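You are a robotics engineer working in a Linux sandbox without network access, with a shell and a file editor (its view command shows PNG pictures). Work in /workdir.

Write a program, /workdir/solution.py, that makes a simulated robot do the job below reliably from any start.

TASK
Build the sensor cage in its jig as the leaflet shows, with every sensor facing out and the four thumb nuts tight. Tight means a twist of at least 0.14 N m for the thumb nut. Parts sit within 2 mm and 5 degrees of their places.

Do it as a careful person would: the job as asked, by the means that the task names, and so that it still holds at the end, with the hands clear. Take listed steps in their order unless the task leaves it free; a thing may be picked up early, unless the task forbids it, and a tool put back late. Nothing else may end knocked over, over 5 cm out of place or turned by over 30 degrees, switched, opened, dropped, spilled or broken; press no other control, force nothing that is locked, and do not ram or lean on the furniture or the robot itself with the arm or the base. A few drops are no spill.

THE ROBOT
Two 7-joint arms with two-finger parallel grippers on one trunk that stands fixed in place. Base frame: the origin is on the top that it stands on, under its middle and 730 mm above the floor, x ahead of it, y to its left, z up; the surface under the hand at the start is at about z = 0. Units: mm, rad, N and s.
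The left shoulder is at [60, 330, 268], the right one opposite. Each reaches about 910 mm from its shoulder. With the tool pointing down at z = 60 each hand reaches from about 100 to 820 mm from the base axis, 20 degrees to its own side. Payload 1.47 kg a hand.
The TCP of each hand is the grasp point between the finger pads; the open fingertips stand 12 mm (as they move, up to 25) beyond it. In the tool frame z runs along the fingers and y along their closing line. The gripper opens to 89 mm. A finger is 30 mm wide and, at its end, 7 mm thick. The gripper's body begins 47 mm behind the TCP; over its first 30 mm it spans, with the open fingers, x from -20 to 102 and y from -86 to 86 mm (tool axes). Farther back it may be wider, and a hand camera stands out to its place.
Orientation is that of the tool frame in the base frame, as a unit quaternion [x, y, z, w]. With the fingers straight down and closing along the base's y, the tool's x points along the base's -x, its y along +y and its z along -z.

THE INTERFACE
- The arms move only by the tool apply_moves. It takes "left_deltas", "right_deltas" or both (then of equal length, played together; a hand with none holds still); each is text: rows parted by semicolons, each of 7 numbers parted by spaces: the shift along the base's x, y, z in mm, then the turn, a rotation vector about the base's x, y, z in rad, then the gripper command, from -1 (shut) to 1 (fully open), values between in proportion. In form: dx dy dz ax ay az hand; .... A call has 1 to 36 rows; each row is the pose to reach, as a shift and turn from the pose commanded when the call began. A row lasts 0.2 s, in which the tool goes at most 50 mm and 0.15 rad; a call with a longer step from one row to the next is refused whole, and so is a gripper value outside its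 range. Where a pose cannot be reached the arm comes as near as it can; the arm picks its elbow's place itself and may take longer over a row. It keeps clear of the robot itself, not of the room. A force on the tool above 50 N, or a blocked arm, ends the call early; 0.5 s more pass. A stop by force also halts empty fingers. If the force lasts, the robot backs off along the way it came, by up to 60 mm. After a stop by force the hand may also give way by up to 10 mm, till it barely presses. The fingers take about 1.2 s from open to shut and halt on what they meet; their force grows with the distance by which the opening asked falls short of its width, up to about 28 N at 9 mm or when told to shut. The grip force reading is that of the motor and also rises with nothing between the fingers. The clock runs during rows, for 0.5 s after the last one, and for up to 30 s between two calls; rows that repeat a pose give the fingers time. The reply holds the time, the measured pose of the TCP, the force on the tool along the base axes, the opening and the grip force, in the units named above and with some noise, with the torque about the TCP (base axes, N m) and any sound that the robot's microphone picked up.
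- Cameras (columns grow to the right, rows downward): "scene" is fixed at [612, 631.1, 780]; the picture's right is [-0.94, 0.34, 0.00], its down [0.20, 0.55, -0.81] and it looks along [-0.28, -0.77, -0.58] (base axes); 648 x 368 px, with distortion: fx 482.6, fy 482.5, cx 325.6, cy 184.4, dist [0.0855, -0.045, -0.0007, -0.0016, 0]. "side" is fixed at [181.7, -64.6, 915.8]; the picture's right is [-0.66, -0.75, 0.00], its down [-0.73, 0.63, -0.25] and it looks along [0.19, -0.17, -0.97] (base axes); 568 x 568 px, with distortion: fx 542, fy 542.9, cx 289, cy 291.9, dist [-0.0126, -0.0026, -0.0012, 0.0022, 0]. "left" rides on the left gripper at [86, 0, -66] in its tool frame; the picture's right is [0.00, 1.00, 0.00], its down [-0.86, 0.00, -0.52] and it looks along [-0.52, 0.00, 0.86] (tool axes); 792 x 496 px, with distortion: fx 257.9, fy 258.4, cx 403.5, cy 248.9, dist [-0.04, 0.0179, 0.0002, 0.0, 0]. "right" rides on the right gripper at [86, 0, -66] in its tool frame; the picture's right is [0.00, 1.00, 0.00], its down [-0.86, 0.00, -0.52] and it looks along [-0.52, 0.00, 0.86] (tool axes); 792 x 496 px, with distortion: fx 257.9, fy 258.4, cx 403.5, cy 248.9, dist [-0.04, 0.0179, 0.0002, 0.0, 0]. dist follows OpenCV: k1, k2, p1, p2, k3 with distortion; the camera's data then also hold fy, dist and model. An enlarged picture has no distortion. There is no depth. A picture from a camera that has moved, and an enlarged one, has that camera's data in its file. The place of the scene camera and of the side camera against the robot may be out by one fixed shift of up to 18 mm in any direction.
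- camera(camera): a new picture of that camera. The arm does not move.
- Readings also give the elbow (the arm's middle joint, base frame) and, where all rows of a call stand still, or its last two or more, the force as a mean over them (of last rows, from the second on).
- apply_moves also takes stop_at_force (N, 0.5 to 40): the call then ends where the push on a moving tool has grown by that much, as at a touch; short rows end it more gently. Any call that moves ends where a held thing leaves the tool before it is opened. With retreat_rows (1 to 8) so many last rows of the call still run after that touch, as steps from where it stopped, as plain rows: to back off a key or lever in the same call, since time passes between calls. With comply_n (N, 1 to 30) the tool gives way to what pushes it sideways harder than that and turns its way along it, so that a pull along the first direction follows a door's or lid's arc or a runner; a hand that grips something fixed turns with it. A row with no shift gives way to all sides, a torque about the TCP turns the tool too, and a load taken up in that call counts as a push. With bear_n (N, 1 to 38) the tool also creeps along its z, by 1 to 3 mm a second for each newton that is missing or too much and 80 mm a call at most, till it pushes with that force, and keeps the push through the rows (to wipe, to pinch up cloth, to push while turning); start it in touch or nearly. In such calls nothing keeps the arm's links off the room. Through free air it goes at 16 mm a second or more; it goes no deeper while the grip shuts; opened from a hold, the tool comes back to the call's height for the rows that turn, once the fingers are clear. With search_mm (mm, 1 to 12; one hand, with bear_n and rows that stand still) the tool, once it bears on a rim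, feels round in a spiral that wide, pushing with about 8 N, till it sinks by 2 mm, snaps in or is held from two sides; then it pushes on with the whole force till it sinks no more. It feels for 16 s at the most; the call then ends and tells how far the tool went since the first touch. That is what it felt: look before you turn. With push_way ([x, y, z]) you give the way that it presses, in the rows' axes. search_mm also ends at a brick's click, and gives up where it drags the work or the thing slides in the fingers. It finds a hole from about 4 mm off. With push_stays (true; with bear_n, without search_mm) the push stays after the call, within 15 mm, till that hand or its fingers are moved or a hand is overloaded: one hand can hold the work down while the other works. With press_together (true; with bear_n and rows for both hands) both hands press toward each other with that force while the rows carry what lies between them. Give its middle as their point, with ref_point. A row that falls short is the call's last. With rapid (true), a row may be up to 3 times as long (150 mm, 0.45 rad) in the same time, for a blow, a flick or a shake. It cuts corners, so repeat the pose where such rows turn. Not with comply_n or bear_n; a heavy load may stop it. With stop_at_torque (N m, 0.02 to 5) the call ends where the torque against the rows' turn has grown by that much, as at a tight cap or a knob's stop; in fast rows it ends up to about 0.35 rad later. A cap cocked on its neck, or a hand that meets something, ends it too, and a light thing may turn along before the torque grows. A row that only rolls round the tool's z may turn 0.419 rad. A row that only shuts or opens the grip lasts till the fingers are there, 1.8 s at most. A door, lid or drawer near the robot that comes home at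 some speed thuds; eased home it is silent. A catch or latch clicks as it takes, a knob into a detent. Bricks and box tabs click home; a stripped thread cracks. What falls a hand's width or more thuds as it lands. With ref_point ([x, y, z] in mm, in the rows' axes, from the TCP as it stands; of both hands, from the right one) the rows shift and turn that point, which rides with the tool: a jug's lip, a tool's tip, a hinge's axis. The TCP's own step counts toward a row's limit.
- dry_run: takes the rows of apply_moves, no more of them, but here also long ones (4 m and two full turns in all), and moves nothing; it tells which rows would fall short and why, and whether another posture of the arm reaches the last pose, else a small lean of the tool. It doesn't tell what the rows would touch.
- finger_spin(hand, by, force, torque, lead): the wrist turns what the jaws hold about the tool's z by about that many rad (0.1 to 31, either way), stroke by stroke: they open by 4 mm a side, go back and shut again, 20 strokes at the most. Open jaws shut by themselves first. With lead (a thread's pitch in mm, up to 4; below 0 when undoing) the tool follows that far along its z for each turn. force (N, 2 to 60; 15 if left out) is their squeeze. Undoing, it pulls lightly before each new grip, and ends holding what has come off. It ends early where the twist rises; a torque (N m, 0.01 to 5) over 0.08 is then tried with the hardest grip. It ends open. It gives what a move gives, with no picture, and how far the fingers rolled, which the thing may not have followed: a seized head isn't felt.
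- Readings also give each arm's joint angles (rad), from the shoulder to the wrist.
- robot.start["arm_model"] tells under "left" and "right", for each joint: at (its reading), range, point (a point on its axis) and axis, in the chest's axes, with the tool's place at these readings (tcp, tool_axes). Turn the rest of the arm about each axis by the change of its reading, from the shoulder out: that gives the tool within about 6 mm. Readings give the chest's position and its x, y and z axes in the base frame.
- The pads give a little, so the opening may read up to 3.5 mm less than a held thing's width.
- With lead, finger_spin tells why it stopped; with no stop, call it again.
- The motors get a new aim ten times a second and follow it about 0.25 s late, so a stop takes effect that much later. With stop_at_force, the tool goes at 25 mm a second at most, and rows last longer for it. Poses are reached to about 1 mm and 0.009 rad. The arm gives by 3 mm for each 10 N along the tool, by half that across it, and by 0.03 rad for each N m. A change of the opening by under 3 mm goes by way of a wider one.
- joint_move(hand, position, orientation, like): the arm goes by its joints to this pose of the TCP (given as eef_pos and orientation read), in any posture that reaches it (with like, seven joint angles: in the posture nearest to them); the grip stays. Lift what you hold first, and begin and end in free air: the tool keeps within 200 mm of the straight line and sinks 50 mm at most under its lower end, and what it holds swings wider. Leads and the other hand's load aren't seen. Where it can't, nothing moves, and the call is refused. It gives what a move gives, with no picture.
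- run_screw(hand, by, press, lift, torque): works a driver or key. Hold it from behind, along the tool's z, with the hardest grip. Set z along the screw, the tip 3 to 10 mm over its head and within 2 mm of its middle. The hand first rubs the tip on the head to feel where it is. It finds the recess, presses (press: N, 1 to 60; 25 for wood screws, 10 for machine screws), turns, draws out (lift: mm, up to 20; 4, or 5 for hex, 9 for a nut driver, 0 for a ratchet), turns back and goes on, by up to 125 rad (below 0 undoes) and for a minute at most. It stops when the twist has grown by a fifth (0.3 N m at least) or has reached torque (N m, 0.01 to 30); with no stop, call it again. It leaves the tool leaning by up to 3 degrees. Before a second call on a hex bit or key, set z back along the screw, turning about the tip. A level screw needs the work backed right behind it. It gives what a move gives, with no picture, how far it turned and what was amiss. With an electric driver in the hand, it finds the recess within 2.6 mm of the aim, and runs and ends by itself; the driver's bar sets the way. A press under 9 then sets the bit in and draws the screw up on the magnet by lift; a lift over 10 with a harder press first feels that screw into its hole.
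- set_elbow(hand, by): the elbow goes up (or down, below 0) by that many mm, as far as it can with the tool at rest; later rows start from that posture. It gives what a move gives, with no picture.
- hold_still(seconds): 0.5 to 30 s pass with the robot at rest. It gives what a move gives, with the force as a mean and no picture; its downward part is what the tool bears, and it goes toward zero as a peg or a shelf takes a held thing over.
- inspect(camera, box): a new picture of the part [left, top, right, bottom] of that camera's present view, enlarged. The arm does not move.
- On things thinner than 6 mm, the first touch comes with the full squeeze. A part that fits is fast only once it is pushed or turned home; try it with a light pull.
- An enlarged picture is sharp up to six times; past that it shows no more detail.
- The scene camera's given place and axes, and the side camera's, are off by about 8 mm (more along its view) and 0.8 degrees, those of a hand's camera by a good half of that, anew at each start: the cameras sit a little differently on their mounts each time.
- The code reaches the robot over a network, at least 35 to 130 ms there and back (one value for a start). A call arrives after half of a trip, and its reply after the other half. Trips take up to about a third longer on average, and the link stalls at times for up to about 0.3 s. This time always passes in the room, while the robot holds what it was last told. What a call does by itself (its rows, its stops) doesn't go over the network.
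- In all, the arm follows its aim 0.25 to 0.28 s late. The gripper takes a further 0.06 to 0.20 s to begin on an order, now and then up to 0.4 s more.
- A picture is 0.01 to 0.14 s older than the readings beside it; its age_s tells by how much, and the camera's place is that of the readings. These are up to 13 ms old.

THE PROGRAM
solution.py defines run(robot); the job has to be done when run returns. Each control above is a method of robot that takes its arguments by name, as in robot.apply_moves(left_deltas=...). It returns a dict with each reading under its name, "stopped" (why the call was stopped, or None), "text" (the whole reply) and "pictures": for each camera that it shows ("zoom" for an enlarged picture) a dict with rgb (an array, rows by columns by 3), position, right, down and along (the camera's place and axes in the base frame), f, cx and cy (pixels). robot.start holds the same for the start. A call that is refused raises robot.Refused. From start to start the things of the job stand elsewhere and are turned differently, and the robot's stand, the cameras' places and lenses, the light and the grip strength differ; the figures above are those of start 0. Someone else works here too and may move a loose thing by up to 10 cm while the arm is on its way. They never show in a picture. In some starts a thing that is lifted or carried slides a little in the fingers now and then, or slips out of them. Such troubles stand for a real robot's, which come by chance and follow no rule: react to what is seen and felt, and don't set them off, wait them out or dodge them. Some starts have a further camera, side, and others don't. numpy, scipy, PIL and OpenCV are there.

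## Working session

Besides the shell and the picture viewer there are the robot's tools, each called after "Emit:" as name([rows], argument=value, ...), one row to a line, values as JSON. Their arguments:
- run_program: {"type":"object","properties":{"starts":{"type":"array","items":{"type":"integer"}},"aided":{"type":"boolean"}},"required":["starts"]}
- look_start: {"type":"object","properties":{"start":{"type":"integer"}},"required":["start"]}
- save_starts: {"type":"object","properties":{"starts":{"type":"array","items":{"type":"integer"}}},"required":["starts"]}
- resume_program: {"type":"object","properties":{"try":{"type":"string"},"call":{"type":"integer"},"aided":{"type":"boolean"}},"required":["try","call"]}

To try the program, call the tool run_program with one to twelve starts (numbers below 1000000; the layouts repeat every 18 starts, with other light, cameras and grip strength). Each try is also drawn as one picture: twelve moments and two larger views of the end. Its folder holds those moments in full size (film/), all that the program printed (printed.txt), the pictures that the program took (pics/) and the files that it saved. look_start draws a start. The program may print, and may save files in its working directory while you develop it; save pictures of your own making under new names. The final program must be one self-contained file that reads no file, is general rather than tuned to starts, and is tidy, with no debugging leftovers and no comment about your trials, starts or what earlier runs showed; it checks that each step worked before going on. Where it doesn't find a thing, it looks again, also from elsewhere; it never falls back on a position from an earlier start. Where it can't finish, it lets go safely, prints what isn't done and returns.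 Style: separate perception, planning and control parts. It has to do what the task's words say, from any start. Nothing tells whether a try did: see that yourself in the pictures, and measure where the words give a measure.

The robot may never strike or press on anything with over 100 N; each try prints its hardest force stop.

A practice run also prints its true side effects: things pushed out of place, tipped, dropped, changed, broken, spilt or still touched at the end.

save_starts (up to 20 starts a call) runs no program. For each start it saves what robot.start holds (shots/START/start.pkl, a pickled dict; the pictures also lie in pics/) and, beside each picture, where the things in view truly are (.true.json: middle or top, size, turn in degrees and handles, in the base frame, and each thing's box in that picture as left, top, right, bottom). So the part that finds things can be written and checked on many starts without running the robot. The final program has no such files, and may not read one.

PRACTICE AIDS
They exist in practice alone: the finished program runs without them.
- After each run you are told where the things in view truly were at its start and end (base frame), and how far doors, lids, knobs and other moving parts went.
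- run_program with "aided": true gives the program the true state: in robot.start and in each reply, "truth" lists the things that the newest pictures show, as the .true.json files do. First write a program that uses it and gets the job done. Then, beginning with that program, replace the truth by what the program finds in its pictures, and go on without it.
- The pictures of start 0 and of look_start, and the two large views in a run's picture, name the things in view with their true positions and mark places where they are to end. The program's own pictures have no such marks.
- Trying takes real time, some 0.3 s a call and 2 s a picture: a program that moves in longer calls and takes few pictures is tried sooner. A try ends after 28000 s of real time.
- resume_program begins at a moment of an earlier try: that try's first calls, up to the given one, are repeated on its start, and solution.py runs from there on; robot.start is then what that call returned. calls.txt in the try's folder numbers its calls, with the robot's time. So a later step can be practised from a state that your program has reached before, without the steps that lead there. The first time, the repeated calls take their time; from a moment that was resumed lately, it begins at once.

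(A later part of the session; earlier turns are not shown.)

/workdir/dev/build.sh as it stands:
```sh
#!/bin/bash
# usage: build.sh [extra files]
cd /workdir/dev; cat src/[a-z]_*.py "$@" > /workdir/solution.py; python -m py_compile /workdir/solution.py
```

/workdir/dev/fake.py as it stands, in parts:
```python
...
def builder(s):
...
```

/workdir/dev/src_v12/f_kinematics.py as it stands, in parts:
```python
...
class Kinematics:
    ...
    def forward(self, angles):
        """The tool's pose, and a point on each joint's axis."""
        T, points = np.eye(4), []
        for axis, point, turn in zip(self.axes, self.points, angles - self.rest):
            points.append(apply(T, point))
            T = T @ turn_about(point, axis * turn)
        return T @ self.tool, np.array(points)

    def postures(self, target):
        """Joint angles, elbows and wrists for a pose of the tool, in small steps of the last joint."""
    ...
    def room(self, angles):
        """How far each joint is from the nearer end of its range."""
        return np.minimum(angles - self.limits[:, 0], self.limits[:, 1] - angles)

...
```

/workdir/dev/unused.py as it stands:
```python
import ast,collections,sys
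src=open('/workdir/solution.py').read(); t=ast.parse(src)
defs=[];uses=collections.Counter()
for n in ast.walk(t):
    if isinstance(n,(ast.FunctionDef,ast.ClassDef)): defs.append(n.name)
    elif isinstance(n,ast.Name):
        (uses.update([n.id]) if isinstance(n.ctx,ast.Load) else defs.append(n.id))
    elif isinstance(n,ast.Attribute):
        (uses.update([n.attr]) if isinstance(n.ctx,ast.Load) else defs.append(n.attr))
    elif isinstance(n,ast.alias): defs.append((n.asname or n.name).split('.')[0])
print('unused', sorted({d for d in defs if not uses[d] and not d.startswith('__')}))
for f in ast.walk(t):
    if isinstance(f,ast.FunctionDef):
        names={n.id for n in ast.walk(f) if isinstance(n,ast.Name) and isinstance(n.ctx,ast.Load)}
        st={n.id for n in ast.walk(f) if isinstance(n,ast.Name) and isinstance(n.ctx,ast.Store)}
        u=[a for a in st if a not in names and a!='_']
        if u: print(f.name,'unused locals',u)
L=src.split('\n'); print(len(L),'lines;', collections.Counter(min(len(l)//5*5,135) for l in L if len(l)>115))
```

```bash
cd /workdir/dev; sed -n 5,73p src/f_kinematics.py; cat > t56.py <<'EOF'
from data import *
from fake import builder
b=builder(9)
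for q,ps in (([0.11,-1.,0.74,2.99,0.53,1.37,-0.5],((165.6,-230.4,35),(165.6,-230.4,55.5),(164.6,-230.4,80.8),(166.3,-230.2,104.9))),([0.14,-1.11,0.68,2.99,1.22,1.17,-1.56],((207.8,-72.9,170),(207.5,-73.4,145.2)))):
  for p in ps:
    T=b.arm.forward(np.array(q))[0]; T[:3,3]=p; A,E,_=b.arm.postures(T); k=np.abs(A-q).max(1)<1.3; print(p)
    for a,e in list(zip(A[k],E[k])):
        if -400<e[1]<-290: print('  ',int(e[1]),a,b.arm.room(a).min().round(2))
EOF
python t56.py
```

```text
def tool_at(position, side):
    """Fingers down, with the camera towards the bearing `side`."""
    return upright(*position, side) @ pose(rotvec=(math.pi, 0, 0))


def about(axis, angles):
    return Rotation.from_euler(axis, angles[:, None]).as_matrix()


class Kinematics:
    """An arm whose joints, when it stands straight up, turn about z and y by turns."""

    def __init__(self, start, name):
        model = start['arm_model'][name]
        self.rest, self.limits = np.array(model['at']), np.array(model['range'])
        chest = pose(start['chest position'])
        chest[:3, :3] = np.transpose(start['chest axes'])
        self.axes, self.points = unit(np.array(model['axis']) @ chest[:3, :3].T), apply(chest, model['point'])
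        self.tool = pose(model['tcp'])
        self.tool[:3, :3] = np.transpose(model['tool_axes'])
        self.tool = chest @ self.tool
        tool, (self.shoulder, _, _, elbow, _, wrist, _) = self.forward(np.zeros(7))
        self.upper_arm, self.forearm, self.hand = elbow - self.shoulder, wrist - elbow, pose(-wrist) @ tool

    def forward(self, angles):
        """The tool's pose, and a point on each joint's axis."""
        T, points = np.eye(4), []
        for axis, point, turn in zip(self.axes, self.points, angles - self.rest):
            points.append(apply(T, point))
            T = T @ turn_about(point, axis * turn)
        return T @ self.tool, np.array(points)

    def postures(self, target):
        """Joint angles, elbows and wrists for a pose of the tool, in small steps of the last joint."""
        q7 = np.tile(np.linspace(*self.limits[6], 360), 2)
        hand = target[:3, :3] @ self.hand[:3, :3].T @ about('z', -q7)
        wrists = target[:3, 3] - hand @ self.hand[:3, 3]
        reach = np.einsum('nji,nj->ni', hand, wrists - self.shoulder)
        upper, fore = (complex(link[2], link[0]) for link in (self.upper_arm, self.forearm))
        in_hand = reach[:, 2] + 1j * reach[:, 0]
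        with np.errstate(invalid='ignore'):
            bend = np.arccos(((reach ** 2).sum(1) - abs(upper) ** 2 - abs(fore) ** 2) / (2 * abs(upper * fore)))
            q4 = np.angle(upper / fore) + bend
            in_forearm = upper * np.exp(-1j * q4) + fore
            q6 = wrap(np.repeat([1, -1], 360) * np.arccos(in_forearm.real / np.abs(in_hand)) - np.angle(in_hand))
            q5 = np.arctan2(-reach[:, 1] / in_forearm.imag, (in_hand * np.exp(1j * q6)).imag / in_forearm.imag)
        good = np.isfinite(q5)
        if not good.any():
            return np.zeros((0, 7)), np.zeros((0, 3)), np.zeros((0, 3))
        q4, q5, q6, q7 = q4[good], q5[good], q6[good], q7[good]
        R = hand[good] @ about('y', -q6) @ about('z', -q5) @ about('y', -q4)
        sign = -np.sign(R[:, 2, 0])
        q1, q3 = np.arctan2(sign * R[:, 1, 2], sign * R[:, 0, 2]), np.arctan2(sign * R[:, 2, 1], -sign * R[:, 2, 0])
        q2 = sign * np.arccos(np.clip(R[:, 2, 2], -1, 1))
        return np.c_[q1, q2, q3, q4, q5, q6, q7], self.shoulder + R @ self.upper_arm, wrists[good]

    def room(self, angles):
        """How far each joint is from the nearer end of its range."""
        return np.minimum(angles - self.limits[:, 0], self.limits[:, 1] - angles)

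    def bearing(self, point):
        return math.atan2(point[1] - self.shoulder[1], point[0] - self.shoulder[0])

    def outward(self, point, radius):
        """The point, pushed away from the column to at least that radius."""
        reach = (point - self.shoulder) * (1, 1, 0)
        return point + reach * max(0.0, radius / np.linalg.norm(reach) - 1)


(165.6, -230.4, 35)
   -292 [ 0.04 -0.72  1.    3.07  0.73  1.01 -0.52] 0.08
   -296 [ 0.06 -0.71  0.97  3.08  0.71  0.99 -0.5 ] 0.08
   -300 [ 0.08 -0.69  0.95  3.08  0.69  0.98 -0.48] 0.08
   -304 [ 0.1  -0.68  0.92  3.08  0.66  0.97 -0.47] 0.08
   -308 [ 0.12 -0.66  0.89  3.09  0.64  0.96 -0.45] 0.07
   -312 [ 0.14 -0.65  0.86  3.09  0.62  0.94 -0.43] 0.07
   -315 [ 0.16 -0.64  0.83  3.09  0.59  0.93 -0.42] 0.07
   -319 [ 0.19 -0.62  0.8   3.09  0.57  0.92 -0.4 ] 0.07
   -322 [ 0.21 -0.61  0.77  3.09  0.54  0.91 -0.38] 0.06
   -326 [ 0.23 -0.6   0.74  3.1   0.52  0.9  -0.37] 0.06
   -330 [ 0.26 -0.59  0.7   3.1   0.5   0.9  -0.35] 0.06
   -333 [ 0.28 -0.58  0.67  3.1   0.47  0.89 -0.33] 0.06
   -337 [ 0.3  -0.57  0.64  3.1   0.45  0.88 -0.31] 0.06
   -340 [ 0.33 -0.57  0.6   3.1   0.42  0.87 -0.3 ] 0.06
   -343 [ 0.35 -0.56  0.57  3.11  0.4   0.87 -0.28] 0.05
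   -347 [ 0.38 -0.55  0.54  3.11  0.37  0.86 -0.26] 0.05
   -350 [ 0.4  -0.55  0.5   3.11  0.35  0.86 -0.25] 0.05
   -354 [ 0.43 -0.54  0.47  3.11  0.32  0.85 -0.23] 0.05
   -357 [ 0.45 -0.53  0.43  3.11  0.3   0.85 -0.21] 0.05
   -360 [ 0.48 -0.53  0.4   3.11  0.27  0.84 -0.2 ] 0.05
   -363 [ 0.5  -0.52  0.36  3.11  0.25  0.84 -0.18] 0.05
   -367 [ 0.53 -0.52  0.32  3.11  0.22  0.83 -0.16] 0.04
   -370 [ 0.55 -0.52  0.29  3.12  0.2   0.83 -0.14] 0.04
   -373 [ 0.58 -0.51  0.25  3.12  0.17  0.83 -0.13] 0.04
   -376 [ 0.61 -0.51  0.22  3.12  0.15  0.83 -0.11] 0.04
   -380 [ 0.63 -0.51  0.18  3.12  0.12  0.82 -0.09] 0.04
   -383 [ 0.66 -0.51  0.14  3.12  0.09  0.82 -0.08] 0.04
   -386 [ 0.68 -0.51  0.11  3.12  0.07  0.82 -0.06] 0.04
   -389 [ 0.71 -0.5   0.07  3.12  0.04  0.82 -0.04] 0.04
   -393 [ 0.74 -0.5   0.03  3.12  0.02  0.82 -0.03] 0.04
   -396 [ 0.76 -0.5  -0.01  3.12 -0.01  0.82 -0.01] 0.04
   -399 [ 0.79 -0.5  -0.04  3.12 -0.03  0.82  0.01] 0.04
(165.6, -230.4, 55.5)
   -294 [ 0.04 -0.87  0.97  3.06  0.73  1.17 -0.55] 0.1
   -298 [ 0.05 -0.86  0.95  3.06  0.7   1.15 -0.54] 0.1
   -302 [ 0.07 -0.84  0.92  3.06  0.68  1.14 -0.52] 0.1
   -307 [ 0.09 -0.82  0.9   3.06  0.66  1.12 -0.5 ] 0.1
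   -311 [ 0.11 -0.81  0.87  3.07  0.64  1.11 -0.48] 0.09
   -315 [ 0.13 -0.79  0.84  3.07  0.62  1.1  -0.47] 0.09
   -319 [ 0.15 -0.78  0.82  3.07  0.6   1.09 -0.45] 0.09
   -323 [ 0.17 -0.76  0.79  3.07  0.58  1.08 -0.43] 0.09
   -328 [ 0.2  -0.75  0.76  3.08  0.55  1.06 -0.42] 0.08
   -332 [ 0.22 -0.74  0.73  3.08  0.53  1.05 -0.4 ] 0.08
   -336 [ 0.24 -0.73  0.7   3.08  0.51  1.05 -0.38] 0.08
   -340 [ 0.26 -0.72  0.68  3.08  0.49  1.04 -0.37] 0.08
   -344 [ 0.28 -0.71  0.65  3.08  0.46  1.03 -0.35] 0.08
   -347 [ 0.31 -0.7   0.62  3.08  0.44  1.02 -0.33] 0.07
   -351 [ 0.33 -0.69  0.59  3.09  0.42  1.01 -0.31] 0.07
   -355 [ 0.35 -0.68  0.55  3.09  0.4   1.   -0.3 ] 0.07
   -359 [ 0.37 -0.67  0.52  3.09  0.37  1.   -0.28] 0.07
   -363 [ 0.4  -0.67  0.49  3.09  0.35  0.99 -0.26] 0.07
   -367 [ 0.42 -0.66  0.46  3.09  0.33  0.99 -0.25] 0.07
   -370 [ 0.45 -0.65  0.43  3.09  0.3   0.98 -0.23] 0.07
   -374 [ 0.47 -0.65  0.4   3.1   0.28  0.98 -0.21] 0.06
   -378 [ 0.49 -0.64  0.36  3.1   0.26  0.97 -0.2 ] 0.06
   -381 [ 0.52 -0.64  0.33  3.1   0.23  0.97 -0.18] 0.06
   -385 [ 0.54 -0.63  0.3   3.1   0.21  0.96 -0.16] 0.06
   -389 [ 0.57 -0.63  0.26  3.1   0.18  0.96 -0.14] 0.06
   -392 [ 0.59 -0.63  0.23  3.1   0.16  0.96 -0.13] 0.06
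   -396 [ 0.62 -0.62  0.2   3.1   0.14  0.96 -0.11] 0.06
(164.6, -230.4, 80.8)
   -292 [ 0.02 -1.02  0.93  3.02  0.69  1.34 -0.59] 0.13
   -297 [ 0.04 -1.    0.9   3.03  0.68  1.32 -0.57] 0.13
   -302 [ 0.06 -0.99  0.88  3.03  0.66  1.31 -0.55] 0.13
   -306 [ 0.07 -0.97  0.86  3.03  0.64  1.29 -0.54] 0.13
   -311 [ 0.09 -0.95  0.84  3.03  0.62  1.28 -0.52] 0.12
   -316 [ 0.11 -0.94  0.82  3.04  0.6   1.27 -0.5 ] 0.12
   -320 [ 0.13 -0.92  0.79  3.04  0.58  1.25 -0.48] 0.12
   -325 [ 0.15 -0.91  0.77  3.04  0.56  1.24 -0.47] 0.12
   -330 [ 0.17 -0.9   0.74  3.04  0.54  1.23 -0.45] 0.12
   -334 [ 0.19 -0.88  0.72  3.05  0.52  1.22 -0.43] 0.11
   -339 [ 0.21 -0.87  0.69  3.05  0.5   1.21 -0.42] 0.11
   -343 [ 0.24 -0.86  0.67  3.05  0.48  1.2  -0.4 ] 0.11
   -348 [ 0.26 -0.85  0.64  3.05  0.46  1.19 -0.38] 0.11
   -352 [ 0.28 -0.84  0.62  3.05  0.44  1.18 -0.37] 0.11
   -357 [ 0.3  -0.83  0.59  3.05  0.42  1.17 -0.35] 0.1
   -361 [ 0.32 -0.82  0.56  3.06  0.4   1.17 -0.33] 0.1
   -365 [ 0.34 -0.81  0.53  3.06  0.38  1.16 -0.31] 0.1
   -370 [ 0.37 -0.8   0.51  3.06  0.36  1.15 -0.3 ] 0.1
   -374 [ 0.39 -0.79  0.48  3.06  0.34  1.14 -0.28] 0.1
   -378 [ 0.41 -0.78  0.45  3.06  0.32  1.14 -0.26] 0.1
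   -382 [ 0.43 -0.78  0.42  3.06  0.3   1.13 -0.25] 0.1
   -386 [ 0.46 -0.77  0.39  3.06  0.28  1.13 -0.23] 0.09
   -391 [ 0.48 -0.77  0.36  3.07  0.26  1.12 -0.21] 0.09
   -395 [ 0.5  -0.76  0.33  3.07  0.24  1.12 -0.2 ] 0.09
   -399 [ 0.53 -0.76  0.3   3.07  0.21  1.12 -0.18] 0.09
(166.3, -230.2, 104.9)
   -294 [ 0.02 -1.08  0.84  2.99  0.61  1.43 -0.59] 0.17
   -299 [ 0.03 -1.06  0.82  2.99  0.6   1.41 -0.57] 0.17
   -304 [ 0.05 -1.04  0.8   2.99  0.58  1.4  -0.55] 0.17
   -309 [ 0.07 -1.03  0.78  2.99  0.57  1.39 -0.54] 0.17
   -314 [ 0.09 -1.01  0.76  2.99  0.55  1.38 -0.52] 0.16
   -320 [ 0.11 -1.    0.74  3.    0.53  1.36 -0.5 ] 0.16
   -324 [ 0.13 -0.99  0.72  3.    0.51  1.35 -0.48] 0.16
   -329 [ 0.15 -0.97  0.7   3.    0.5   1.34 -0.47] 0.16
   -334 [ 0.17 -0.96  0.68  3.    0.48  1.33 -0.45] 0.16
   -339 [ 0.19 -0.95  0.65  3.    0.46  1.32 -0.43] 0.15
   -344 [ 0.21 -0.94  0.63  3.01  0.45  1.31 -0.42] 0.15
   -349 [ 0.24 -0.93  0.61  3.01  0.43  1.31 -0.4 ] 0.15
   -354 [ 0.26 -0.91  0.58  3.01  0.41  1.3  -0.38] 0.15
   -358 [ 0.28 -0.9   0.56  3.01  0.39  1.29 -0.37] 0.15
   -363 [ 0.3  -0.89  0.53  3.01  0.37  1.28 -0.35] 0.15
   -368 [ 0.32 -0.89  0.51  3.01  0.35  1.27 -0.33] 0.15
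   -372 [ 0.34 -0.88  0.48  3.02  0.34  1.27 -0.31] 0.14
   -377 [ 0.37 -0.87  0.46  3.02  0.32  1.26 -0.3 ] 0.14
   -382 [ 0.39 -0.86  0.43  3.02  0.3   1.26 -0.28] 0.14
   -386 [ 0.41 -0.85  0.41  3.02  0.28  1.25 -0.26] 0.14
   -391 [ 0.43 -0.85  0.38  3.02  0.26  1.25 -0.25] 0.14
   -395 [ 0.46 -0.84  0.35  3.02  0.24  1.24 -0.23] 0.14
(207.8, -72.9, 170)
   -299 [ 0.02 -1.2   0.76  2.97  1.29  1.3  -1.59] 0.18
   -314 [ 0.07 -1.16  0.73  2.98  1.26  1.24 -1.57] 0.18
   -327 [ 0.12 -1.12  0.69  2.98  1.23  1.19 -1.56] 0.18
   -339 [ 0.17 -1.09  0.66  2.99  1.2   1.14 -1.54] 0.17
   -350 [ 0.22 -1.06  0.63  2.99  1.18  1.1  -1.52] 0.17
   -361 [ 0.26 -1.04  0.59  2.99  1.15  1.06 -1.51] 0.17
   -370 [ 0.3  -1.02  0.56  3.    1.12  1.02 -1.49] 0.16
   -379 [ 0.34 -1.    0.53  3.    1.1   0.99 -1.47] 0.16
   -387 [ 0.38 -0.98  0.5   3.    1.07  0.96 -1.45] 0.15
   -395 [ 0.42 -0.97  0.47  3.01  1.05  0.93 -1.44] 0.15
(207.5, -73.4, 145.2)
   -294 [ 0.02 -1.18  0.86  3.01  1.39  1.27 -1.64] 0.15
   -313 [ 0.09 -1.11  0.81  3.01  1.35  1.18 -1.63] 0.14
   -329 [ 0.15 -1.06  0.76  3.02  1.32  1.1  -1.61] 0.14
   -343 [ 0.21 -1.02  0.71  3.02  1.28  1.04 -1.59] 0.14
   -355 [ 0.26 -0.98  0.67  3.03  1.25  0.99 -1.57] 0.13
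   -366 [ 0.31 -0.95  0.62  3.03  1.22  0.94 -1.56] 0.13
   -376 [ 0.36 -0.93  0.58  3.03  1.19  0.9  -1.54] 0.12
   -385 [ 0.41 -0.91  0.54  3.04  1.17  0.86 -1.52] 0.12
   -393 [ 0.45 -0.89  0.5   3.04  1.14  0.83 -1.51] 0.12
```

```bash
cd /workdir/runs; grep -c REFUSED 03[1-9]*/log.txt | grep -v ":0" | tr '\n' ' '; grep -h REFUSED 034_start20[357]/log.txt | sed -E 's/ +/ /g' | cut -c1-330 | head -8
```

```text
032_start193/log.txt:1 033_start191/log.txt:2 034_start201/log.txt:1 034_start203/log.txt:1 034_start205/log.txt:13 034_start207/log.txt:3 038_start204/log.txt:3 038_start209/log.txt:1 -- joint_move REFUSED pick>rise it found no way there; nothing moved [ 170.16 -225.19 56.51] [ 0.15 -0.76 0.86 3.05 0.58 1.07 -0.54]
-- joint_move REFUSED pick>approach it found no way there; nothing moved [ 232.28 -233.83 89.71] [ 0.07 -0.98 0.63 3.11 0.62 1.01 2.12]
-- joint_move REFUSED pick>approach it found no way there; nothing moved [ 232.28 -233.83 77. ] [ 0.08 -0.92 0.65 3.13 0.65 0.93 2.12]
-- joint_move REFUSED pick>approach it found no way there; nothing moved [ 232.16 -233.93 67.88] [ 0.07 -0.88 0.69 3.14 0.69 0.88 2.1 ]
-- joint_move REFUSED pick>approach it found no way there; nothing moved [ 232.9 -234.1 65.6] [ 0.07 -0.86 0.69 3.14 0.69 0.86 2.1 ]
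-- joint_move REFUSED pick>approach it found no way there; nothing moved [ 233. -234.1 65.7] [ 0.07 -0.86 0.69 3.14 0.69 0.86 2.1 ]
-- joint_move REFUSED pick>approach it found no way there; nothing moved [ 233. -234.1 65.7] [ 0.07 -0.86 0.69 3.14 0.69 0.86 2.1 ]
-- joint_move REFUSED examine>travel>rise it found no way there; nothing moved [ 232.16 -233.93 77.88] [ 0.08 -0.93 0.65 3.13 0.64 0.94 2.12]
```

```bash
cd /workdir/dev; ./build.sh && python unused.py; awk 'length>120' src/*.py; grep -n -i "_log\|staged\|pickle\|open(\|truth\|start [0-9]" ../solution.py | grep -v "hand.open\|self.open\|right.open\|def open"; tail -4 ../solution.py; md5sum ../solution.py
```

```text
unused ['_', 'run']
2198 lines; Counter({115: 26, 120: 3})


def run(robot):
    Builder(robot).build()
b3bf33cd4ff5fdeec996ae99ca52c63a  ../solution.py
```

Emit:
run_program(starts=[212,213,214,215,216,217,224,225,226,227,228,229])

```text
start 212: the program ran to its end; ended at 2063 s after 869 calls; force stops 0; side effects: none; picture: runs/040_start212/film.png
truly, at the start (base frame, mm): corner post middle [344.0, 26.0, 46.0], turned -93.0 degrees; sensor panel middle [377.0, -343.0, 41.0], turned -88.0 degrees; corner post middle [342.0, -22.0, 46.0], turned -93.0 degrees; sensor panel middle [413.0, -342.0, 41.0], turned -88.0 degrees; corner post middle [396.0, 23.0, 46.0], turned -93.0 degrees; sensor panel middle [449.0, -340.0, 41.0], turned -88.0 degrees; corner post middle [394.0, -25.0, 46.0], turned -93.0 degrees; sensor panel middle [485.0, -339.0, 41.0], turned -88.0 degrees; slip ring panel middle [274.0, -335.0, 17.0], turned -79.0 degrees; thumb nut middle [177.0, -141.0, 6.0], turned 47.0 degrees; thumb nut middle [259.0, 42.0, 14.0], turned -2.0 degrees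; thumb nut middle [480.0, -161.0, 6.0], turned 128.0 degrees; thumb nut middle [303.0, 94.0, 6.0], turned -26.0 degrees; tape measure middle [516.0, -435.0, 33.0], turned -170.0 degrees; panel rack middle [434.0, -341.0, 10.0], turned -88.0 degrees; insulating tape middle [616.0, -430.0, 10.0], turned 110.0 degrees
truly, at the end (base frame, mm): corner post middle [292.0, -106.0, 48.0], turned -90.0 degrees; sensor panel middle [336.0, -196.0, 50.0], turned 1.0 degrees; corner post middle [292.0, -194.0, 48.0], turned -89.0 degrees; sensor panel middle [336.0, -103.0, 50.0], turned -180.0 degrees; corner post middle [380.0, -193.0, 48.0], turned -90.0 degrees; sensor panel middle [290.0, -150.0, 50.0], turned -90.0 degrees; corner post middle [380.0, -105.0, 48.0], turned -90.0 degrees; sensor panel middle [383.0, -150.0, 50.0], turned 90.0 degrees; slip ring panel middle [336.0, -150.0, 103.0], turned -89.0 degrees; thumb nut middle [292.0, -106.0, 94.0], turned 14.0 degrees; thumb nut middle [292.0, -194.0, 94.0], turned -86.0 degrees; thumb nut middle [380.0, -106.0, 94.0], turned 122.0 degrees; thumb nut middle [380.0, -194.0, 94.0], turned -80.0 degrees; cage base middle [336.0, -150.0, 52.0], turned -90.0 degrees; voltage regulator middle [341.0, 242.0, 20.0], turned 0.0 degrees; gyro module middle [407.0, 242.0, 15.0], turned -90.0 degrees
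Trouble with a thumb nut: it is not where it was expected.
The cage is built and its four thumb nuts are tight.

start 213: the program ran to its end; ended at 2311 s after 967 calls; force stops 0; side effects: none; picture: runs/040_start213/film.png
truly, at the start (base frame, mm): corner post middle [323.0, 55.0, 46.0], turned -88.0 degrees; sensor panel middle [386.0, -320.0, 41.0], turned -93.0 degrees; corner post middle [325.0, 7.0, 46.0], turned -88.0 degrees; sensor panel middle [422.0, -322.0, 41.0], turned -93.0 degrees; corner post middle [375.0, 57.0, 46.0], turned -88.0 degrees; sensor panel middle [458.0, -324.0, 41.0], turned -93.0 degrees; corner post middle [377.0, 9.0, 46.0], turned -88.0 degrees; sensor panel middle [494.0, -325.0, 41.0], turned -93.0 degrees; slip ring panel middle [150.0, -176.0, 17.0], turned 44.0 degrees; thumb nut middle [500.0, -29.0, 6.0], turned 100.0 degrees; thumb nut middle [491.0, 61.0, 6.0], turned 26.0 degrees; thumb nut middle [466.0, -127.0, 6.0], turned 102.0 degrees; thumb nut middle [440.0, -73.0, 6.0], turned -73.0 degrees; panel rack middle [443.0, -323.0, 10.0], turned -93.0 degrees; motor driver module middle [407.0, 188.0, 21.0], turned 0.0 degrees; tape measure middle [516.0, -435.0, 33.0], turned -170.0 degrees
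truly, at the end (base frame, mm): corner post middle [380.0, -194.0, 48.0], turned -90.0 degrees; sensor panel middle [336.0, -197.0, 50.0], turned 0.0 degrees; corner post middle [292.0, -194.0, 48.0], turned -90.0 degrees; sensor panel middle [336.0, -103.0, 50.0], turned -180.0 degrees; corner post middle [380.0, -106.0, 48.0], turned -90.0 degrees; sensor panel middle [290.0, -150.0, 50.0], turned -90.0 degrees; corner post middle [292.0, -106.0, 48.0], turned -89.0 degrees; sensor panel middle [383.0, -150.0, 50.0], turned 90.0 degrees; slip ring panel middle [336.0, -150.0, 103.0], turned 0.0 degrees; thumb nut middle [292.0, -106.0, 94.0], turned 83.0 degrees; thumb nut middle [380.0, -194.0, 94.0], turned -35.0 degrees; thumb nut middle [380.0, -106.0, 94.0], turned 94.0 degrees; thumb nut middle [292.0, -194.0, 94.0], turned -120.0 degrees; cage base middle [336.0, -150.0, 52.0], turned -90.0 degrees; voltage regulator middle [341.0, 242.0, 20.0], turned 0.0 degrees; gyro module middle [407.0, 242.0, 15.0], turned -90.0 degrees
Trouble with a slip ring panel: it is no longer there.
The cage is built and its four thumb nuts are tight.

start 214: the program ran to its end; ended at 2231 s after 948 calls; force stops 0; side effects: none; picture: runs/040_start214/film.png
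truly, at the start (base frame, mm): corner post middle [448.0, 78.0, 46.0], turned -88.0 degrees; sensor panel middle [400.0, -299.0, 41.0], turned -86.0 degrees; corner post middle [449.0, 30.0, 46.0], turned -88.0 degrees; sensor panel middle [436.0, -297.0, 41.0], turned -86.0 degrees; corner post middle [500.0, 80.0, 46.0], turned -88.0 degrees; sensor panel middle [471.0, -294.0, 41.0], turned -86.0 degrees; corner post middle [501.0, 32.0, 46.0], turned -88.0 degrees; sensor panel middle [507.0, -292.0, 41.0], turned -86.0 degrees; slip ring panel middle [200.0, -390.0, 17.0], turned -58.0 degrees; thumb nut middle [289.0, -14.0, 6.0], turned 152.0 degrees; thumb nut middle [343.0, -275.0, 6.0], turned -180.0 degrees; thumb nut middle [177.0, -24.0, 6.0], turned 149.0 degrees; thumb nut middle [151.0, -138.0, 6.0], turned 122.0 degrees; panel rack middle [457.0, -295.0, 10.0], turned -86.0 degrees; tape measure middle [516.0, -435.0, 33.0], turned -170.0 degrees; motor driver module middle [407.0, 188.0, 21.0], turned 0.0 degrees
truly, at the end (base frame, mm): corner post middle [292.0, -106.0, 48.0], turned -90.0 degrees; sensor panel middle [337.0, -196.0, 50.0], turned 0.0 degrees; corner post middle [380.0, -106.0, 48.0], turned -90.0 degrees; sensor panel middle [335.0, -104.0, 50.0], turned -180.0 degrees; corner post middle [380.0, -194.0, 48.0], turned -90.0 degrees; sensor panel middle [289.0, -150.0, 50.0], turned -90.0 degrees; corner post middle [292.0, -194.0, 48.0], turned -90.0 degrees; sensor panel middle [383.0, -150.0, 50.0], turned 90.0 degrees; slip ring panel middle [336.0, -149.0, 103.0], turned -90.0 degrees; thumb nut middle [292.0, -194.0, 94.0], turned 76.0 degrees; thumb nut middle [380.0, -194.0, 94.0], turned 173.0 degrees; thumb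 nut middle [380.0, -106.0, 94.0], turned 108.0 degrees; thumb nut middle [292.0, -106.0, 94.0], turned 76.0 degrees; cage base middle [336.0, -150.0, 52.0], turned -90.0 degrees; voltage regulator middle [341.0, 242.0, 20.0], turned 0.0 degrees; gyro module middle [407.0, 242.0, 15.0], turned -90.0 degrees
Trouble with a thumb nut: it is not where it was expected.
The cage is built and its four thumb nuts are tight.

start 215: the program ran to its end; ended at 2374 s after 900 calls; force stops 0; side effects: none; picture: runs/040_start215/film.png
truly, at the start (base frame, mm): corner post middle [412.0, -37.0, 46.0], turned -89.0 degrees; sensor panel middle [402.0, -427.0, 41.0], turned -93.0 degrees; corner post middle [413.0, -85.0, 46.0], turned -89.0 degrees; sensor panel middle [438.0, -429.0, 41.0], turned -93.0 degrees; corner post middle [464.0, -36.0, 46.0], turned -89.0 degrees; sensor panel middle [474.0, -431.0, 41.0], turned -93.0 degrees; corner post middle [465.0, -84.0, 46.0], turned -89.0 degrees; sensor panel middle [510.0, -433.0, 41.0], turned -93.0 degrees; slip ring panel middle [168.0, -456.0, 17.0], turned 122.0 degrees; thumb nut middle [444.0, -261.0, 6.0], turned 75.0 degrees; thumb nut middle [246.0, 8.0, 6.0], turned -64.0 degrees; thumb nut middle [192.0, -57.0, 6.0], turned -103.0 degrees; thumb nut middle [518.0, -327.0, 6.0], turned -97.0 degrees; peg board middle [390.0, -61.0, 12.0], turned -89.0 degrees; motor driver module middle [407.0, 88.0, 21.0], turned 0.0 degrees; purple blade fuse middle [341.0, 88.0, 19.0], turned -90.0 degrees
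truly, at the end (base frame, mm): corner post middle [292.0, -206.0, 48.0], turned -90.0 degrees; sensor panel middle [336.0, -296.0, 50.0], turned -1.0 degrees; corner post middle [292.0, -294.0, 48.0], turned -90.0 degrees; sensor panel middle [336.0, -204.0, 50.0], turned 180.0 degrees; corner post middle [379.0, -294.0, 48.0], turned -90.0 degrees; sensor panel middle [290.0, -250.0, 50.0], turned -90.0 degrees; corner post middle [380.0, -206.0, 48.0], turned -89.0 degrees; sensor panel middle [382.0, -251.0, 50.0], turned 89.0 degrees; slip ring panel middle [336.0, -250.0, 103.0], turned 180.0 degrees; thumb nut middle [380.0, -294.0, 94.0], turned 43.0 degrees; thumb nut middle [292.0, -294.0, 94.0], turned -136.0 degrees; thumb nut middle [292.0, -206.0, 94.0], turned 137.0 degrees; thumb nut middle [380.0, -206.0, 94.0], turned -121.0 degrees; cage base middle [336.0, -250.0, 52.0], turned -90.0 degrees; peg board middle [390.0, -61.0, 12.0], turned -89.0 degrees; voltage regulator middle [341.0, 142.0, 20.0], turned 0.0 degrees
A thumb nut slipped out of the fingers.
The cage is built and its four thumb nuts are tight.

start 216: the program ran to its end; ended at 2060 s after 806 calls; force stops 0; side effects: none; picture: runs/040_start216/film.png
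truly, at the start (base frame, mm): corner post middle [353.0, -25.0, 46.0], turned -93.0 degrees; sensor panel middle [432.0, -389.0, 41.0], turned -103.0 degrees; corner post middle [350.0, -72.0, 46.0], turned -93.0 degrees; sensor panel middle [468.0, -397.0, 41.0], turned -103.0 degrees; corner post middle [405.0, -27.0, 46.0], turned -93.0 degrees; sensor panel middle [503.0, -405.0, 41.0], turned -103.0 degrees; corner post middle [402.0, -75.0, 46.0], turned -93.0 degrees; sensor panel middle [538.0, -413.0, 41.0], turned -103.0 degrees; slip ring panel middle [168.0, -457.0, 17.0], turned 148.0 degrees; thumb nut middle [303.0, -63.0, 15.0], turned -73.0 degrees; thumb nut middle [482.0, -214.0, 6.0], turned -40.0 degrees; thumb nut middle [309.0, -406.0, 6.0], turned -105.0 degrees; thumb nut middle [240.0, -229.0, 6.0], turned 71.0 degrees; motor driver module middle [407.0, 88.0, 21.0], turned 0.0 degrees; purple blade fuse middle [341.0, 88.0, 19.0], turned -90.0 degrees; gyro module middle [407.0, 142.0, 15.0], turned -90.0 degrees
truly, at the end (base frame, mm): corner post middle [291.0, -294.0, 48.0], turned -90.0 degrees; sensor panel middle [335.0, -296.0, 50.0], turned -1.0 degrees; corner post middle [380.0, -206.0, 48.0], turned -89.0 degrees; sensor panel middle [336.0, -204.0, 50.0], turned 179.0 degrees; corner post middle [380.0, -294.0, 48.0], turned -90.0 degrees; sensor panel middle [289.0, -249.0, 50.0], turned -90.0 degrees; corner post middle [292.0, -206.0, 48.0], turned -91.0 degrees; sensor panel middle [382.0, -250.0, 50.0], turned 90.0 degrees; slip ring panel middle [336.0, -250.0, 103.0], turned 180.0 degrees; thumb nut middle [292.0, -294.0, 94.0], turned -157.0 degrees; thumb nut middle [380.0, -206.0, 94.0], turned -60.0 degrees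; thumb nut middle [380.0, -294.0, 94.0], turned -126.0 degrees; thumb nut middle [292.0, -206.0, 94.0], turned 38.0 degrees; cage base middle [336.0, -250.0, 52.0], turned -90.0 degrees; peg board middle [329.0, -48.0, 12.0], turned -93.0 degrees; panel rack middle [485.0, -401.0, 10.0], turned -104.0 degrees
The cage is built and its four thumb nuts are tight.

start 217: the program ran to its end; ended at 2252 s after 960 calls; force stops 0; side effects: none; picture: runs/040_start217/film.png
truly, at the start (base frame, mm): corner post middle [446.0, 41.0, 46.0], turned -100.0 degrees; sensor panel middle [268.0, -352.0, 41.0], turned -102.0 degrees; corner post middle [438.0, -6.0, 46.0], turned -100.0 degrees; sensor panel middle [303.0, -359.0, 41.0], turned -102.0 degrees; corner post middle [498.0, 32.0, 46.0], turned -100.0 degrees; sensor panel middle [338.0, -367.0, 41.0], turned -102.0 degrees; corner post middle [489.0, -15.0, 46.0], turned -100.0 degrees; sensor panel middle [373.0, -374.0, 41.0], turned -102.0 degrees; slip ring panel middle [160.0, -117.0, 17.0], turned -127.0 degrees; thumb nut middle [491.0, -134.0, 6.0], turned -54.0 degrees; thumb nut middle [401.0, -244.0, 6.0], turned 123.0 degrees; thumb nut middle [107.0, -6.0, 6.0], turned -5.0 degrees; thumb nut middle [196.0, 3.0, 6.0], turned -80.0 degrees; cage base middle [336.0, -150.0, 52.0], turned -90.0 degrees; peg board middle [421.0, 21.0, 12.0], turned -100.0 degrees; panel rack middle [324.0, -364.0, 10.0], turned -102.0 degrees
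truly, at the end (base frame, mm): corner post middle [380.0, -194.0, 48.0], turned -92.0 degrees; sensor panel middle [335.0, -197.0, 50.0], turned 0.0 degrees; corner post middle [380.0, -106.0, 48.0], turned -91.0 degrees; sensor panel middle [335.0, -104.0, 50.0], turned 180.0 degrees; corner post middle [291.0, -194.0, 48.0], turned -90.0 degrees; sensor panel middle [382.0, -151.0, 50.0], turned 90.0 degrees; corner post middle [292.0, -106.0, 48.0], turned -90.0 degrees; sensor panel middle [289.0, -151.0, 50.0], turned -90.0 degrees; slip ring panel middle [336.0, -151.0, 103.0], turned 180.0 degrees; thumb nut middle [380.0, -106.0, 94.0], turned -64.0 degrees; thumb nut middle [380.0, -194.0, 94.0], turned 92.0 degrees; thumb nut middle [292.0, -194.0, 94.0], turned -81.0 degrees; thumb nut middle [292.0, -106.0, 94.0], turned -112.0 degrees; cage base middle [336.0, -150.0, 52.0], turned -90.0 degrees; voltage regulator middle [341.0, 242.0, 20.0], turned 0.0 degrees; gyro module middle [407.0, 242.0, 15.0], turned -90.0 degrees
Trouble with a thumb nut: it is no longer there.
The cage is built and its four thumb nuts are tight.

start 224: the program ran to its end; ended at 2556 s after 991 calls; force stops 0; side effects: none; picture: runs/040_start224/film.png
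truly, at the start (base frame, mm): corner post middle [420.0, -146.0, 46.0], turned -97.0 degrees; sensor panel middle [327.0, -563.0, 41.0], turned -83.0 degrees; corner post middle [414.0, -194.0, 46.0], turned -97.0 degrees; sensor panel middle [363.0, -558.0, 41.0], turned -83.0 degrees; corner post middle [471.0, -152.0, 46.0], turned -97.0 degrees; sensor panel middle [398.0, -554.0, 41.0], turned -83.0 degrees; corner post middle [466.0, -200.0, 46.0], turned -97.0 degrees; sensor panel middle [434.0, -549.0, 41.0], turned -83.0 degrees; slip ring panel middle [167.0, -468.0, 17.0], turned -167.0 degrees; thumb nut middle [474.0, -303.0, 6.0], turned 66.0 degrees; thumb nut middle [214.0, -350.0, 6.0], turned -106.0 degrees; thumb nut middle [227.0, -208.0, 6.0], turned 157.0 degrees; thumb nut middle [472.0, -258.0, 6.0], turned -152.0 degrees; panel rack middle [384.0, -555.0, 10.0], turned -83.0 degrees; cage base middle [336.0, -350.0, 52.0], turned -90.0 degrees; tape measure middle [516.0, -635.0, 33.0], turned -170.0 degrees
truly, at the end (base frame, mm): corner post middle [292.0, -306.0, 48.0], turned -89.0 degrees; sensor panel middle [336.0, -396.0, 50.0], turned 0.0 degrees; corner post middle [292.0, -394.0, 48.0], turned -180.0 degrees; sensor panel middle [336.0, -303.0, 50.0], turned -180.0 degrees; corner post middle [380.0, -305.0, 48.0], turned -90.0 degrees; sensor panel middle [290.0, -350.0, 50.0], turned -90.0 degrees; corner post middle [380.0, -394.0, 48.0], turned -90.0 degrees; sensor panel middle [383.0, -350.0, 50.0], turned 90.0 degrees; slip ring panel middle [337.0, -350.0, 103.0], turned -90.0 degrees; thumb nut middle [380.0, -305.0, 94.0], turned 25.0 degrees; thumb nut middle [292.0, -394.0, 94.0], turned -88.0 degrees;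 thumb nut middle [292.0, -306.0, 94.0], turned 109.0 degrees; thumb nut middle [380.0, -393.0, 94.0], turned 176.0 degrees; cage base middle [336.0, -350.0, 52.0], turned -90.0 degrees; red blade fuse middle [368.0, 378.0, 19.0], turned 0.0 degrees; round buzzer middle [314.0, 378.0, 19.0], turned -90.0 degrees
A sensor panel slipped out of the fingers.
Trouble with a sensor panel: it is not where it was expected.
Trouble with a sensor panel: the fingers did not get there.
A slip ring panel slipped out of the fingers.
The cage is built and its four thumb nuts are tight.

start 225: the program ran to its end; ended at 2198 s after 928 calls; force stops 0; side effects: none; picture: runs/040_start225/film.png
truly, at the start (base frame, mm): corner post middle [460.0, 21.0, 46.0], turned -89.0 degrees; sensor panel middle [418.0, -301.0, 41.0], turned -95.0 degrees; corner post middle [461.0, -27.0, 46.0], turned -89.0 degrees; sensor panel middle [454.0, -305.0, 41.0], turned -95.0 degrees; corner post middle [512.0, 22.0, 46.0], turned -89.0 degrees; sensor panel middle [490.0, -308.0, 41.0], turned -95.0 degrees; corner post middle [513.0, -26.0, 46.0], turned -89.0 degrees; sensor panel middle [526.0, -312.0, 41.0], turned -95.0 degrees; slip ring panel middle [168.0, -228.0, 17.0], turned -1.0 degrees; thumb nut middle [361.0, 84.0, 6.0], turned -159.0 degrees; thumb nut middle [268.0, -317.0, 6.0], turned -69.0 degrees; thumb nut middle [303.0, 59.0, 6.0], turned 37.0 degrees; thumb nut middle [231.0, -17.0, 6.0], turned 111.0 degrees; tape measure middle [516.0, -435.0, 33.0], turned -170.0 degrees; panel rack middle [475.0, -307.0, 10.0], turned -95.0 degrees; insulating tape middle [616.0, -430.0, 10.0], turned 110.0 degrees
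truly, at the end (base frame, mm): corner post middle [292.0, -194.0, 48.0], turned -90.0 degrees; sensor panel middle [337.0, -196.0, 50.0], turned 0.0 degrees; corner post middle [380.0, -106.0, 48.0], turned -179.0 degrees; sensor panel middle [336.0, -103.0, 50.0], turned -180.0 degrees; corner post middle [292.0, -106.0, 48.0], turned -90.0 degrees; sensor panel middle [290.0, -150.0, 50.0], turned -90.0 degrees; corner post middle [381.0, -194.0, 48.0], turned -90.0 degrees; sensor panel middle [383.0, -150.0, 50.0], turned 90.0 degrees; slip ring panel middle [336.0, -150.0, 103.0], turned -90.0 degrees; thumb nut middle [380.0, -106.0, 94.0], turned 142.0 degrees; thumb nut middle [292.0, -194.0, 94.0], turned -67.0 degrees; thumb nut middle [292.0, -106.0, 94.0], turned -29.0 degrees; thumb nut middle [380.0, -194.0, 94.0], turned 56.0 degrees; cage base middle [336.0, -150.0, 52.0], turned -90.0 degrees; voltage regulator middle [341.0, 242.0, 20.0], turned 0.0 degrees; gyro module middle [407.0, 242.0, 15.0], turned -90.0 degrees
Trouble with a thumb nut: it is not where it was expected.
The cage is built and its four thumb nuts are tight.

start 226: the program ran to its end; ended at 2191 s after 854 calls; force stops 0; side effects: none; picture: runs/040_start226/film.png
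truly, at the start (base frame, mm): corner post middle [462.0, -183.0, 46.0], turned -90.0 degrees; sensor panel middle [413.0, -530.0, 41.0], turned -94.0 degrees; corner post middle [461.0, -231.0, 46.0], turned -90.0 degrees; sensor panel middle [449.0, -532.0, 41.0], turned -94.0 degrees; corner post middle [514.0, -183.0, 46.0], turned -90.0 degrees; sensor panel middle [485.0, -534.0, 41.0], turned -94.0 degrees; corner post middle [513.0, -231.0, 46.0], turned -90.0 degrees; sensor panel middle [521.0, -536.0, 41.0], turned -94.0 degrees; slip ring panel middle [146.0, -462.0, 17.0], turned -130.0 degrees; thumb nut middle [288.0, -487.0, 6.0], turned -178.0 degrees; thumb nut middle [520.0, -56.0, 6.0], turned 80.0 degrees; thumb nut middle [190.0, -314.0, 6.0], turned 100.0 degrees; thumb nut middle [252.0, -398.0, 6.0], turned 24.0 degrees; motor driver module middle [407.0, -12.0, 21.0], turned 0.0 degrees; gyro module middle [407.0, 42.0, 15.0], turned -90.0 degrees; purple blade fuse middle [341.0, -12.0, 19.0], turned -90.0 degrees
truly, at the end (base frame, mm): corner post middle [380.0, -394.0, 48.0], turned -90.0 degrees; sensor panel middle [336.0, -396.0, 50.0], turned -1.0 degrees; corner post middle [292.0, -393.0, 48.0], turned -90.0 degrees; sensor panel middle [337.0, -303.0, 50.0], turned 180.0 degrees; corner post middle [381.0, -306.0, 48.0], turned -90.0 degrees; sensor panel middle [290.0, -349.0, 50.0], turned -90.0 degrees; corner post middle [292.0, -306.0, 48.0], turned -90.0 degrees; sensor panel middle [383.0, -350.0, 50.0], turned 90.0 degrees; slip ring panel middle [336.0, -350.0, 103.0], turned -90.0 degrees; thumb nut middle [292.0, -394.0, 94.0], turned 168.0 degrees; thumb nut middle [380.0, -306.0, 94.0], turned 18.0 degrees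; thumb nut middle [380.0, -394.0, 94.0], turned 43.0 degrees; thumb nut middle [292.0, -306.0, 94.0], turned -165.0 degrees; cage base middle [336.0, -350.0, 52.0], turned -90.0 degrees; red blade fuse middle [368.0, 378.0, 19.0], turned 0.0 degrees; round buzzer middle [314.0, 378.0, 19.0], turned -90.0 degrees
The cage is built and its four thumb nuts are tight.

start 227: the program ran to its end; ended at 2155 s after 845 calls; force stops 0; side effects: none; picture: runs/040_start227/film.png
truly, at the start (base frame, mm): corner post middle [204.0, -104.0, 46.0], turned -67.0 degrees; sensor panel middle [282.0, -509.0, 41.0], turned -86.0 degrees; corner post middle [222.0, -149.0, 46.0], turned -67.0 degrees; sensor panel middle [318.0, -506.0, 41.0], turned -86.0 degrees; corner post middle [252.0, -84.0, 46.0], turned -67.0 degrees; sensor panel middle [354.0, -504.0, 41.0], turned -86.0 degrees; corner post middle [270.0, -129.0, 46.0], turned -67.0 degrees; sensor panel middle [390.0, -502.0, 41.0], turned -86.0 degrees; slip ring panel middle [99.0, -449.0, 17.0], turned 178.0 degrees; thumb nut middle [349.0, -144.0, 6.0], turned 98.0 degrees; thumb nut middle [388.0, -57.0, 6.0], turned -18.0 degrees; thumb nut middle [398.0, -263.0, 6.0], turned -64.0 degrees; thumb nut middle [363.0, -416.0, 6.0], turned 121.0 degrees; motor driver module middle [357.0, 38.0, 21.0], turned 0.0 degrees; gyro module middle [357.0, 92.0, 15.0], turned -90.0 degrees; insulating tape middle [586.0, -20.0, 10.0], turned 165.0 degrees
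truly, at the end (base frame, mm): corner post middle [330.0, -344.0, 48.0], turned -89.0 degrees; sensor panel middle [286.0, -346.0, 50.0], turned 0.0 degrees; corner post middle [330.0, -256.0, 48.0], turned -89.0 degrees; sensor panel middle [285.0, -254.0, 50.0], turned -180.0 degrees; corner post middle [242.0, -256.0, 48.0], turned -90.0 degrees; sensor panel middle [239.0, -301.0, 50.0], turned -89.0 degrees; corner post middle [242.0, -344.0, 48.0], turned -90.0 degrees; sensor panel middle [333.0, -300.0, 50.0], turned 90.0 degrees; slip ring panel middle [286.0, -300.0, 103.0], turned -90.0 degrees; thumb nut middle [242.0, -344.0, 94.0], turned 44.0 degrees; thumb nut middle [242.0, -256.0, 94.0], turned -47.0 degrees; thumb nut middle [330.0, -256.0, 94.0], turned -93.0 degrees; thumb nut middle [330.0, -344.0, 94.0], turned 94.0 degrees; cage base middle [286.0, -300.0, 52.0], turned -90.0 degrees; cage leaflet middle [602.0, -293.0, 133.0], turned -87.0 degrees; red blade fuse middle [318.0, 428.0, 19.0], turned 0.0 degrees
The cage is built and its four thumb nuts are tight.

start 228: the program ran to its end; ended at 1429 s after 644 calls; force stops 0; side effects: none; picture: runs/040_start228/film.png
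truly, at the start (base frame, mm): corner post middle [273.0, -108.0, 46.0], turned -93.0 degrees; sensor panel middle [264.0, -545.0, 41.0], turned -88.0 degrees; corner post middle [270.0, -156.0, 46.0], turned -93.0 degrees; sensor panel middle [300.0, -544.0, 41.0], turned -88.0 degrees; corner post middle [324.0, -111.0, 46.0], turned -93.0 degrees; sensor panel middle [336.0, -542.0, 41.0], turned -88.0 degrees; corner post middle [322.0, -159.0, 46.0], turned -93.0 degrees; sensor panel middle [372.0, -541.0, 41.0], turned -88.0 degrees; slip ring panel middle [109.0, -465.0, 17.0], turned 148.0 degrees; thumb nut middle [433.0, -125.0, 6.0], turned -81.0 degrees; thumb nut middle [182.0, -39.0, 6.0], turned -151.0 degrees; thumb nut middle [403.0, -337.0, 6.0], turned -2.0 degrees; thumb nut middle [135.0, -219.0, 6.0], turned 86.0 degrees; motor driver module middle [357.0, 38.0, 21.0], turned 0.0 degrees; insulating tape middle [586.0, -20.0, 10.0], turned 165.0 degrees; gyro module middle [357.0, 92.0, 15.0], turned -90.0 degrees
truly, at the end (base frame, mm): corner post middle [330.0, -344.0, 48.0], turned -90.0 degrees; sensor panel middle [290.0, -357.0, 47.0], turned -5.0 degrees; corner post middle [242.0, -343.0, 48.0], turned -88.0 degrees; sensor panel middle [287.0, -346.0, 50.0], turned -1.0 degrees; corner post middle [331.0, -255.0, 48.0], turned -90.0 degrees; sensor panel middle [447.0, -264.0, 3.0], turned 0.0 degrees; corner post middle [242.0, -256.0, 48.0], turned -88.0 degrees; sensor panel middle [333.0, -300.0, 50.0], turned 90.0 degrees; slip ring panel middle [109.0, -465.0, 17.0], turned 148.0 degrees; thumb nut middle [433.0, -125.0, 6.0], turned -81.0 degrees; thumb nut middle [182.0, -39.0, 6.0], turned -151.0 degrees; thumb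 nut middle [403.0, -337.0, 6.0], turned -2.0 degrees; thumb nut middle [135.0, -219.0, 6.0], turned 86.0 degrees; cage base middle [286.0, -300.0, 52.0], turned -90.0 degrees; cage leaflet middle [628.0, -301.0, 133.0], turned -91.0 degrees; peg board middle [249.0, -131.0, 12.0], turned -93.0 degrees
A sensor panel slipped out of the fingers.
A sensor panel slipped out of the fingers.
Trouble with a sensor panel: it is not where it was expected.
Trouble with a sensor panel: it is not where it was expected.
Trouble with a sensor panel: it is not where it was expected.
Trouble with a sensor panel: it is not where it was expected.
Trouble with a sensor panel: it is not where it was expected.
Trouble with a sensor panel: the fingers did not shut on it.
Trouble with a sensor panel: it is no longer there.
Trouble with a sensor panel: it is not where it was expected.
Trouble with a sensor panel: it is not where it was expected.
Trouble with a sensor panel: the fingers did not shut on it.
Trouble with a sensor panel: it is not where it was expected.
Trouble with a sensor panel: it is not where it was expected.
Trouble with a sensor panel: it is not where it was expected.
Not finished: a sensor panel could not be fitted. Still to be fitted: 0 x corner post, 1 x sensor panel, 1 x slip ring panel, 4 x thumb nut.

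start 229: the program ran to its end; ended at 3180 s after 1001 calls; force stops 0; side effects: none; picture: runs/040_start229/film.png
truly, at the start (base frame, mm): corner post middle [220.0, -169.0, 46.0], turned -71.0 degrees; sensor panel middle [332.0, -472.0, 41.0], turned -96.0 degrees; corner post middle [235.0, -214.0, 46.0], turned -71.0 degrees; sensor panel middle [368.0, -476.0, 41.0], turned -96.0 degrees; corner post middle [269.0, -152.0, 46.0], turned -71.0 degrees; sensor panel middle [404.0, -480.0, 41.0], turned -96.0 degrees; corner post middle [284.0, -198.0, 46.0], turned -71.0 degrees; sensor panel middle [440.0, -484.0, 41.0], turned -96.0 degrees; slip ring panel middle [6.0, -526.0, 17.0], turned -130.0 degrees; thumb nut middle [366.0, -350.0, 6.0], turned -20.0 degrees; thumb nut middle [31.0, -238.0, 6.0], turned -100.0 degrees; thumb nut middle [427.0, -224.0, 6.0], turned 168.0 degrees; thumb nut middle [362.0, -188.0, 6.0], turned -126.0 degrees; panel rack middle [389.0, -478.0, 10.0], turned -96.0 degrees; tape measure middle [416.0, -635.0, 33.0], turned -170.0 degrees; cage leaflet middle [593.0, -338.0, 133.0], turned -91.0 degrees
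truly, at the end (base frame, mm): corner post middle [280.0, -394.0, 48.0], turned -90.0 degrees; sensor panel middle [236.0, -396.0, 50.0], turned 0.0 degrees; corner post middle [280.0, -306.0, 48.0], turned -90.0 degrees; sensor panel middle [189.0, -349.0, 50.0], turned -90.0 degrees; corner post middle [192.0, -306.0, 48.0], turned -90.0 degrees; sensor panel middle [235.0, -303.0, 50.0], turned -180.0 degrees; corner post middle [192.0, -394.0, 48.0], turned -90.0 degrees; sensor panel middle [282.0, -350.0, 50.0], turned 90.0 degrees; slip ring panel middle [236.0, -350.0, 103.0], turned 1.0 degrees; thumb nut middle [280.0, -394.0, 94.0], turned -54.0 degrees; thumb nut middle [192.0, -306.0, 94.0], turned 147.0 degrees; thumb nut middle [280.0, -306.0, 94.0], turned 138.0 degrees; thumb nut middle [192.0, -394.0, 94.0], turned 86.0 degrees; cage base middle [236.0, -350.0, 52.0], turned -90.0 degrees; cage leaflet middle [593.0, -338.0, 133.0], turned -91.0 degrees; panel rack middle [387.0, -478.0, 10.0], turned -96.0 degrees
A corner post slipped out of the fingers.
Trouble with a sensor panel: it is not where it was expected.
Trouble with a thumb nut: the fingers did not get there.
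Trouble with a thumb nut: it does not come away freely.
The cage is built and its four thumb nuts are tight.
```

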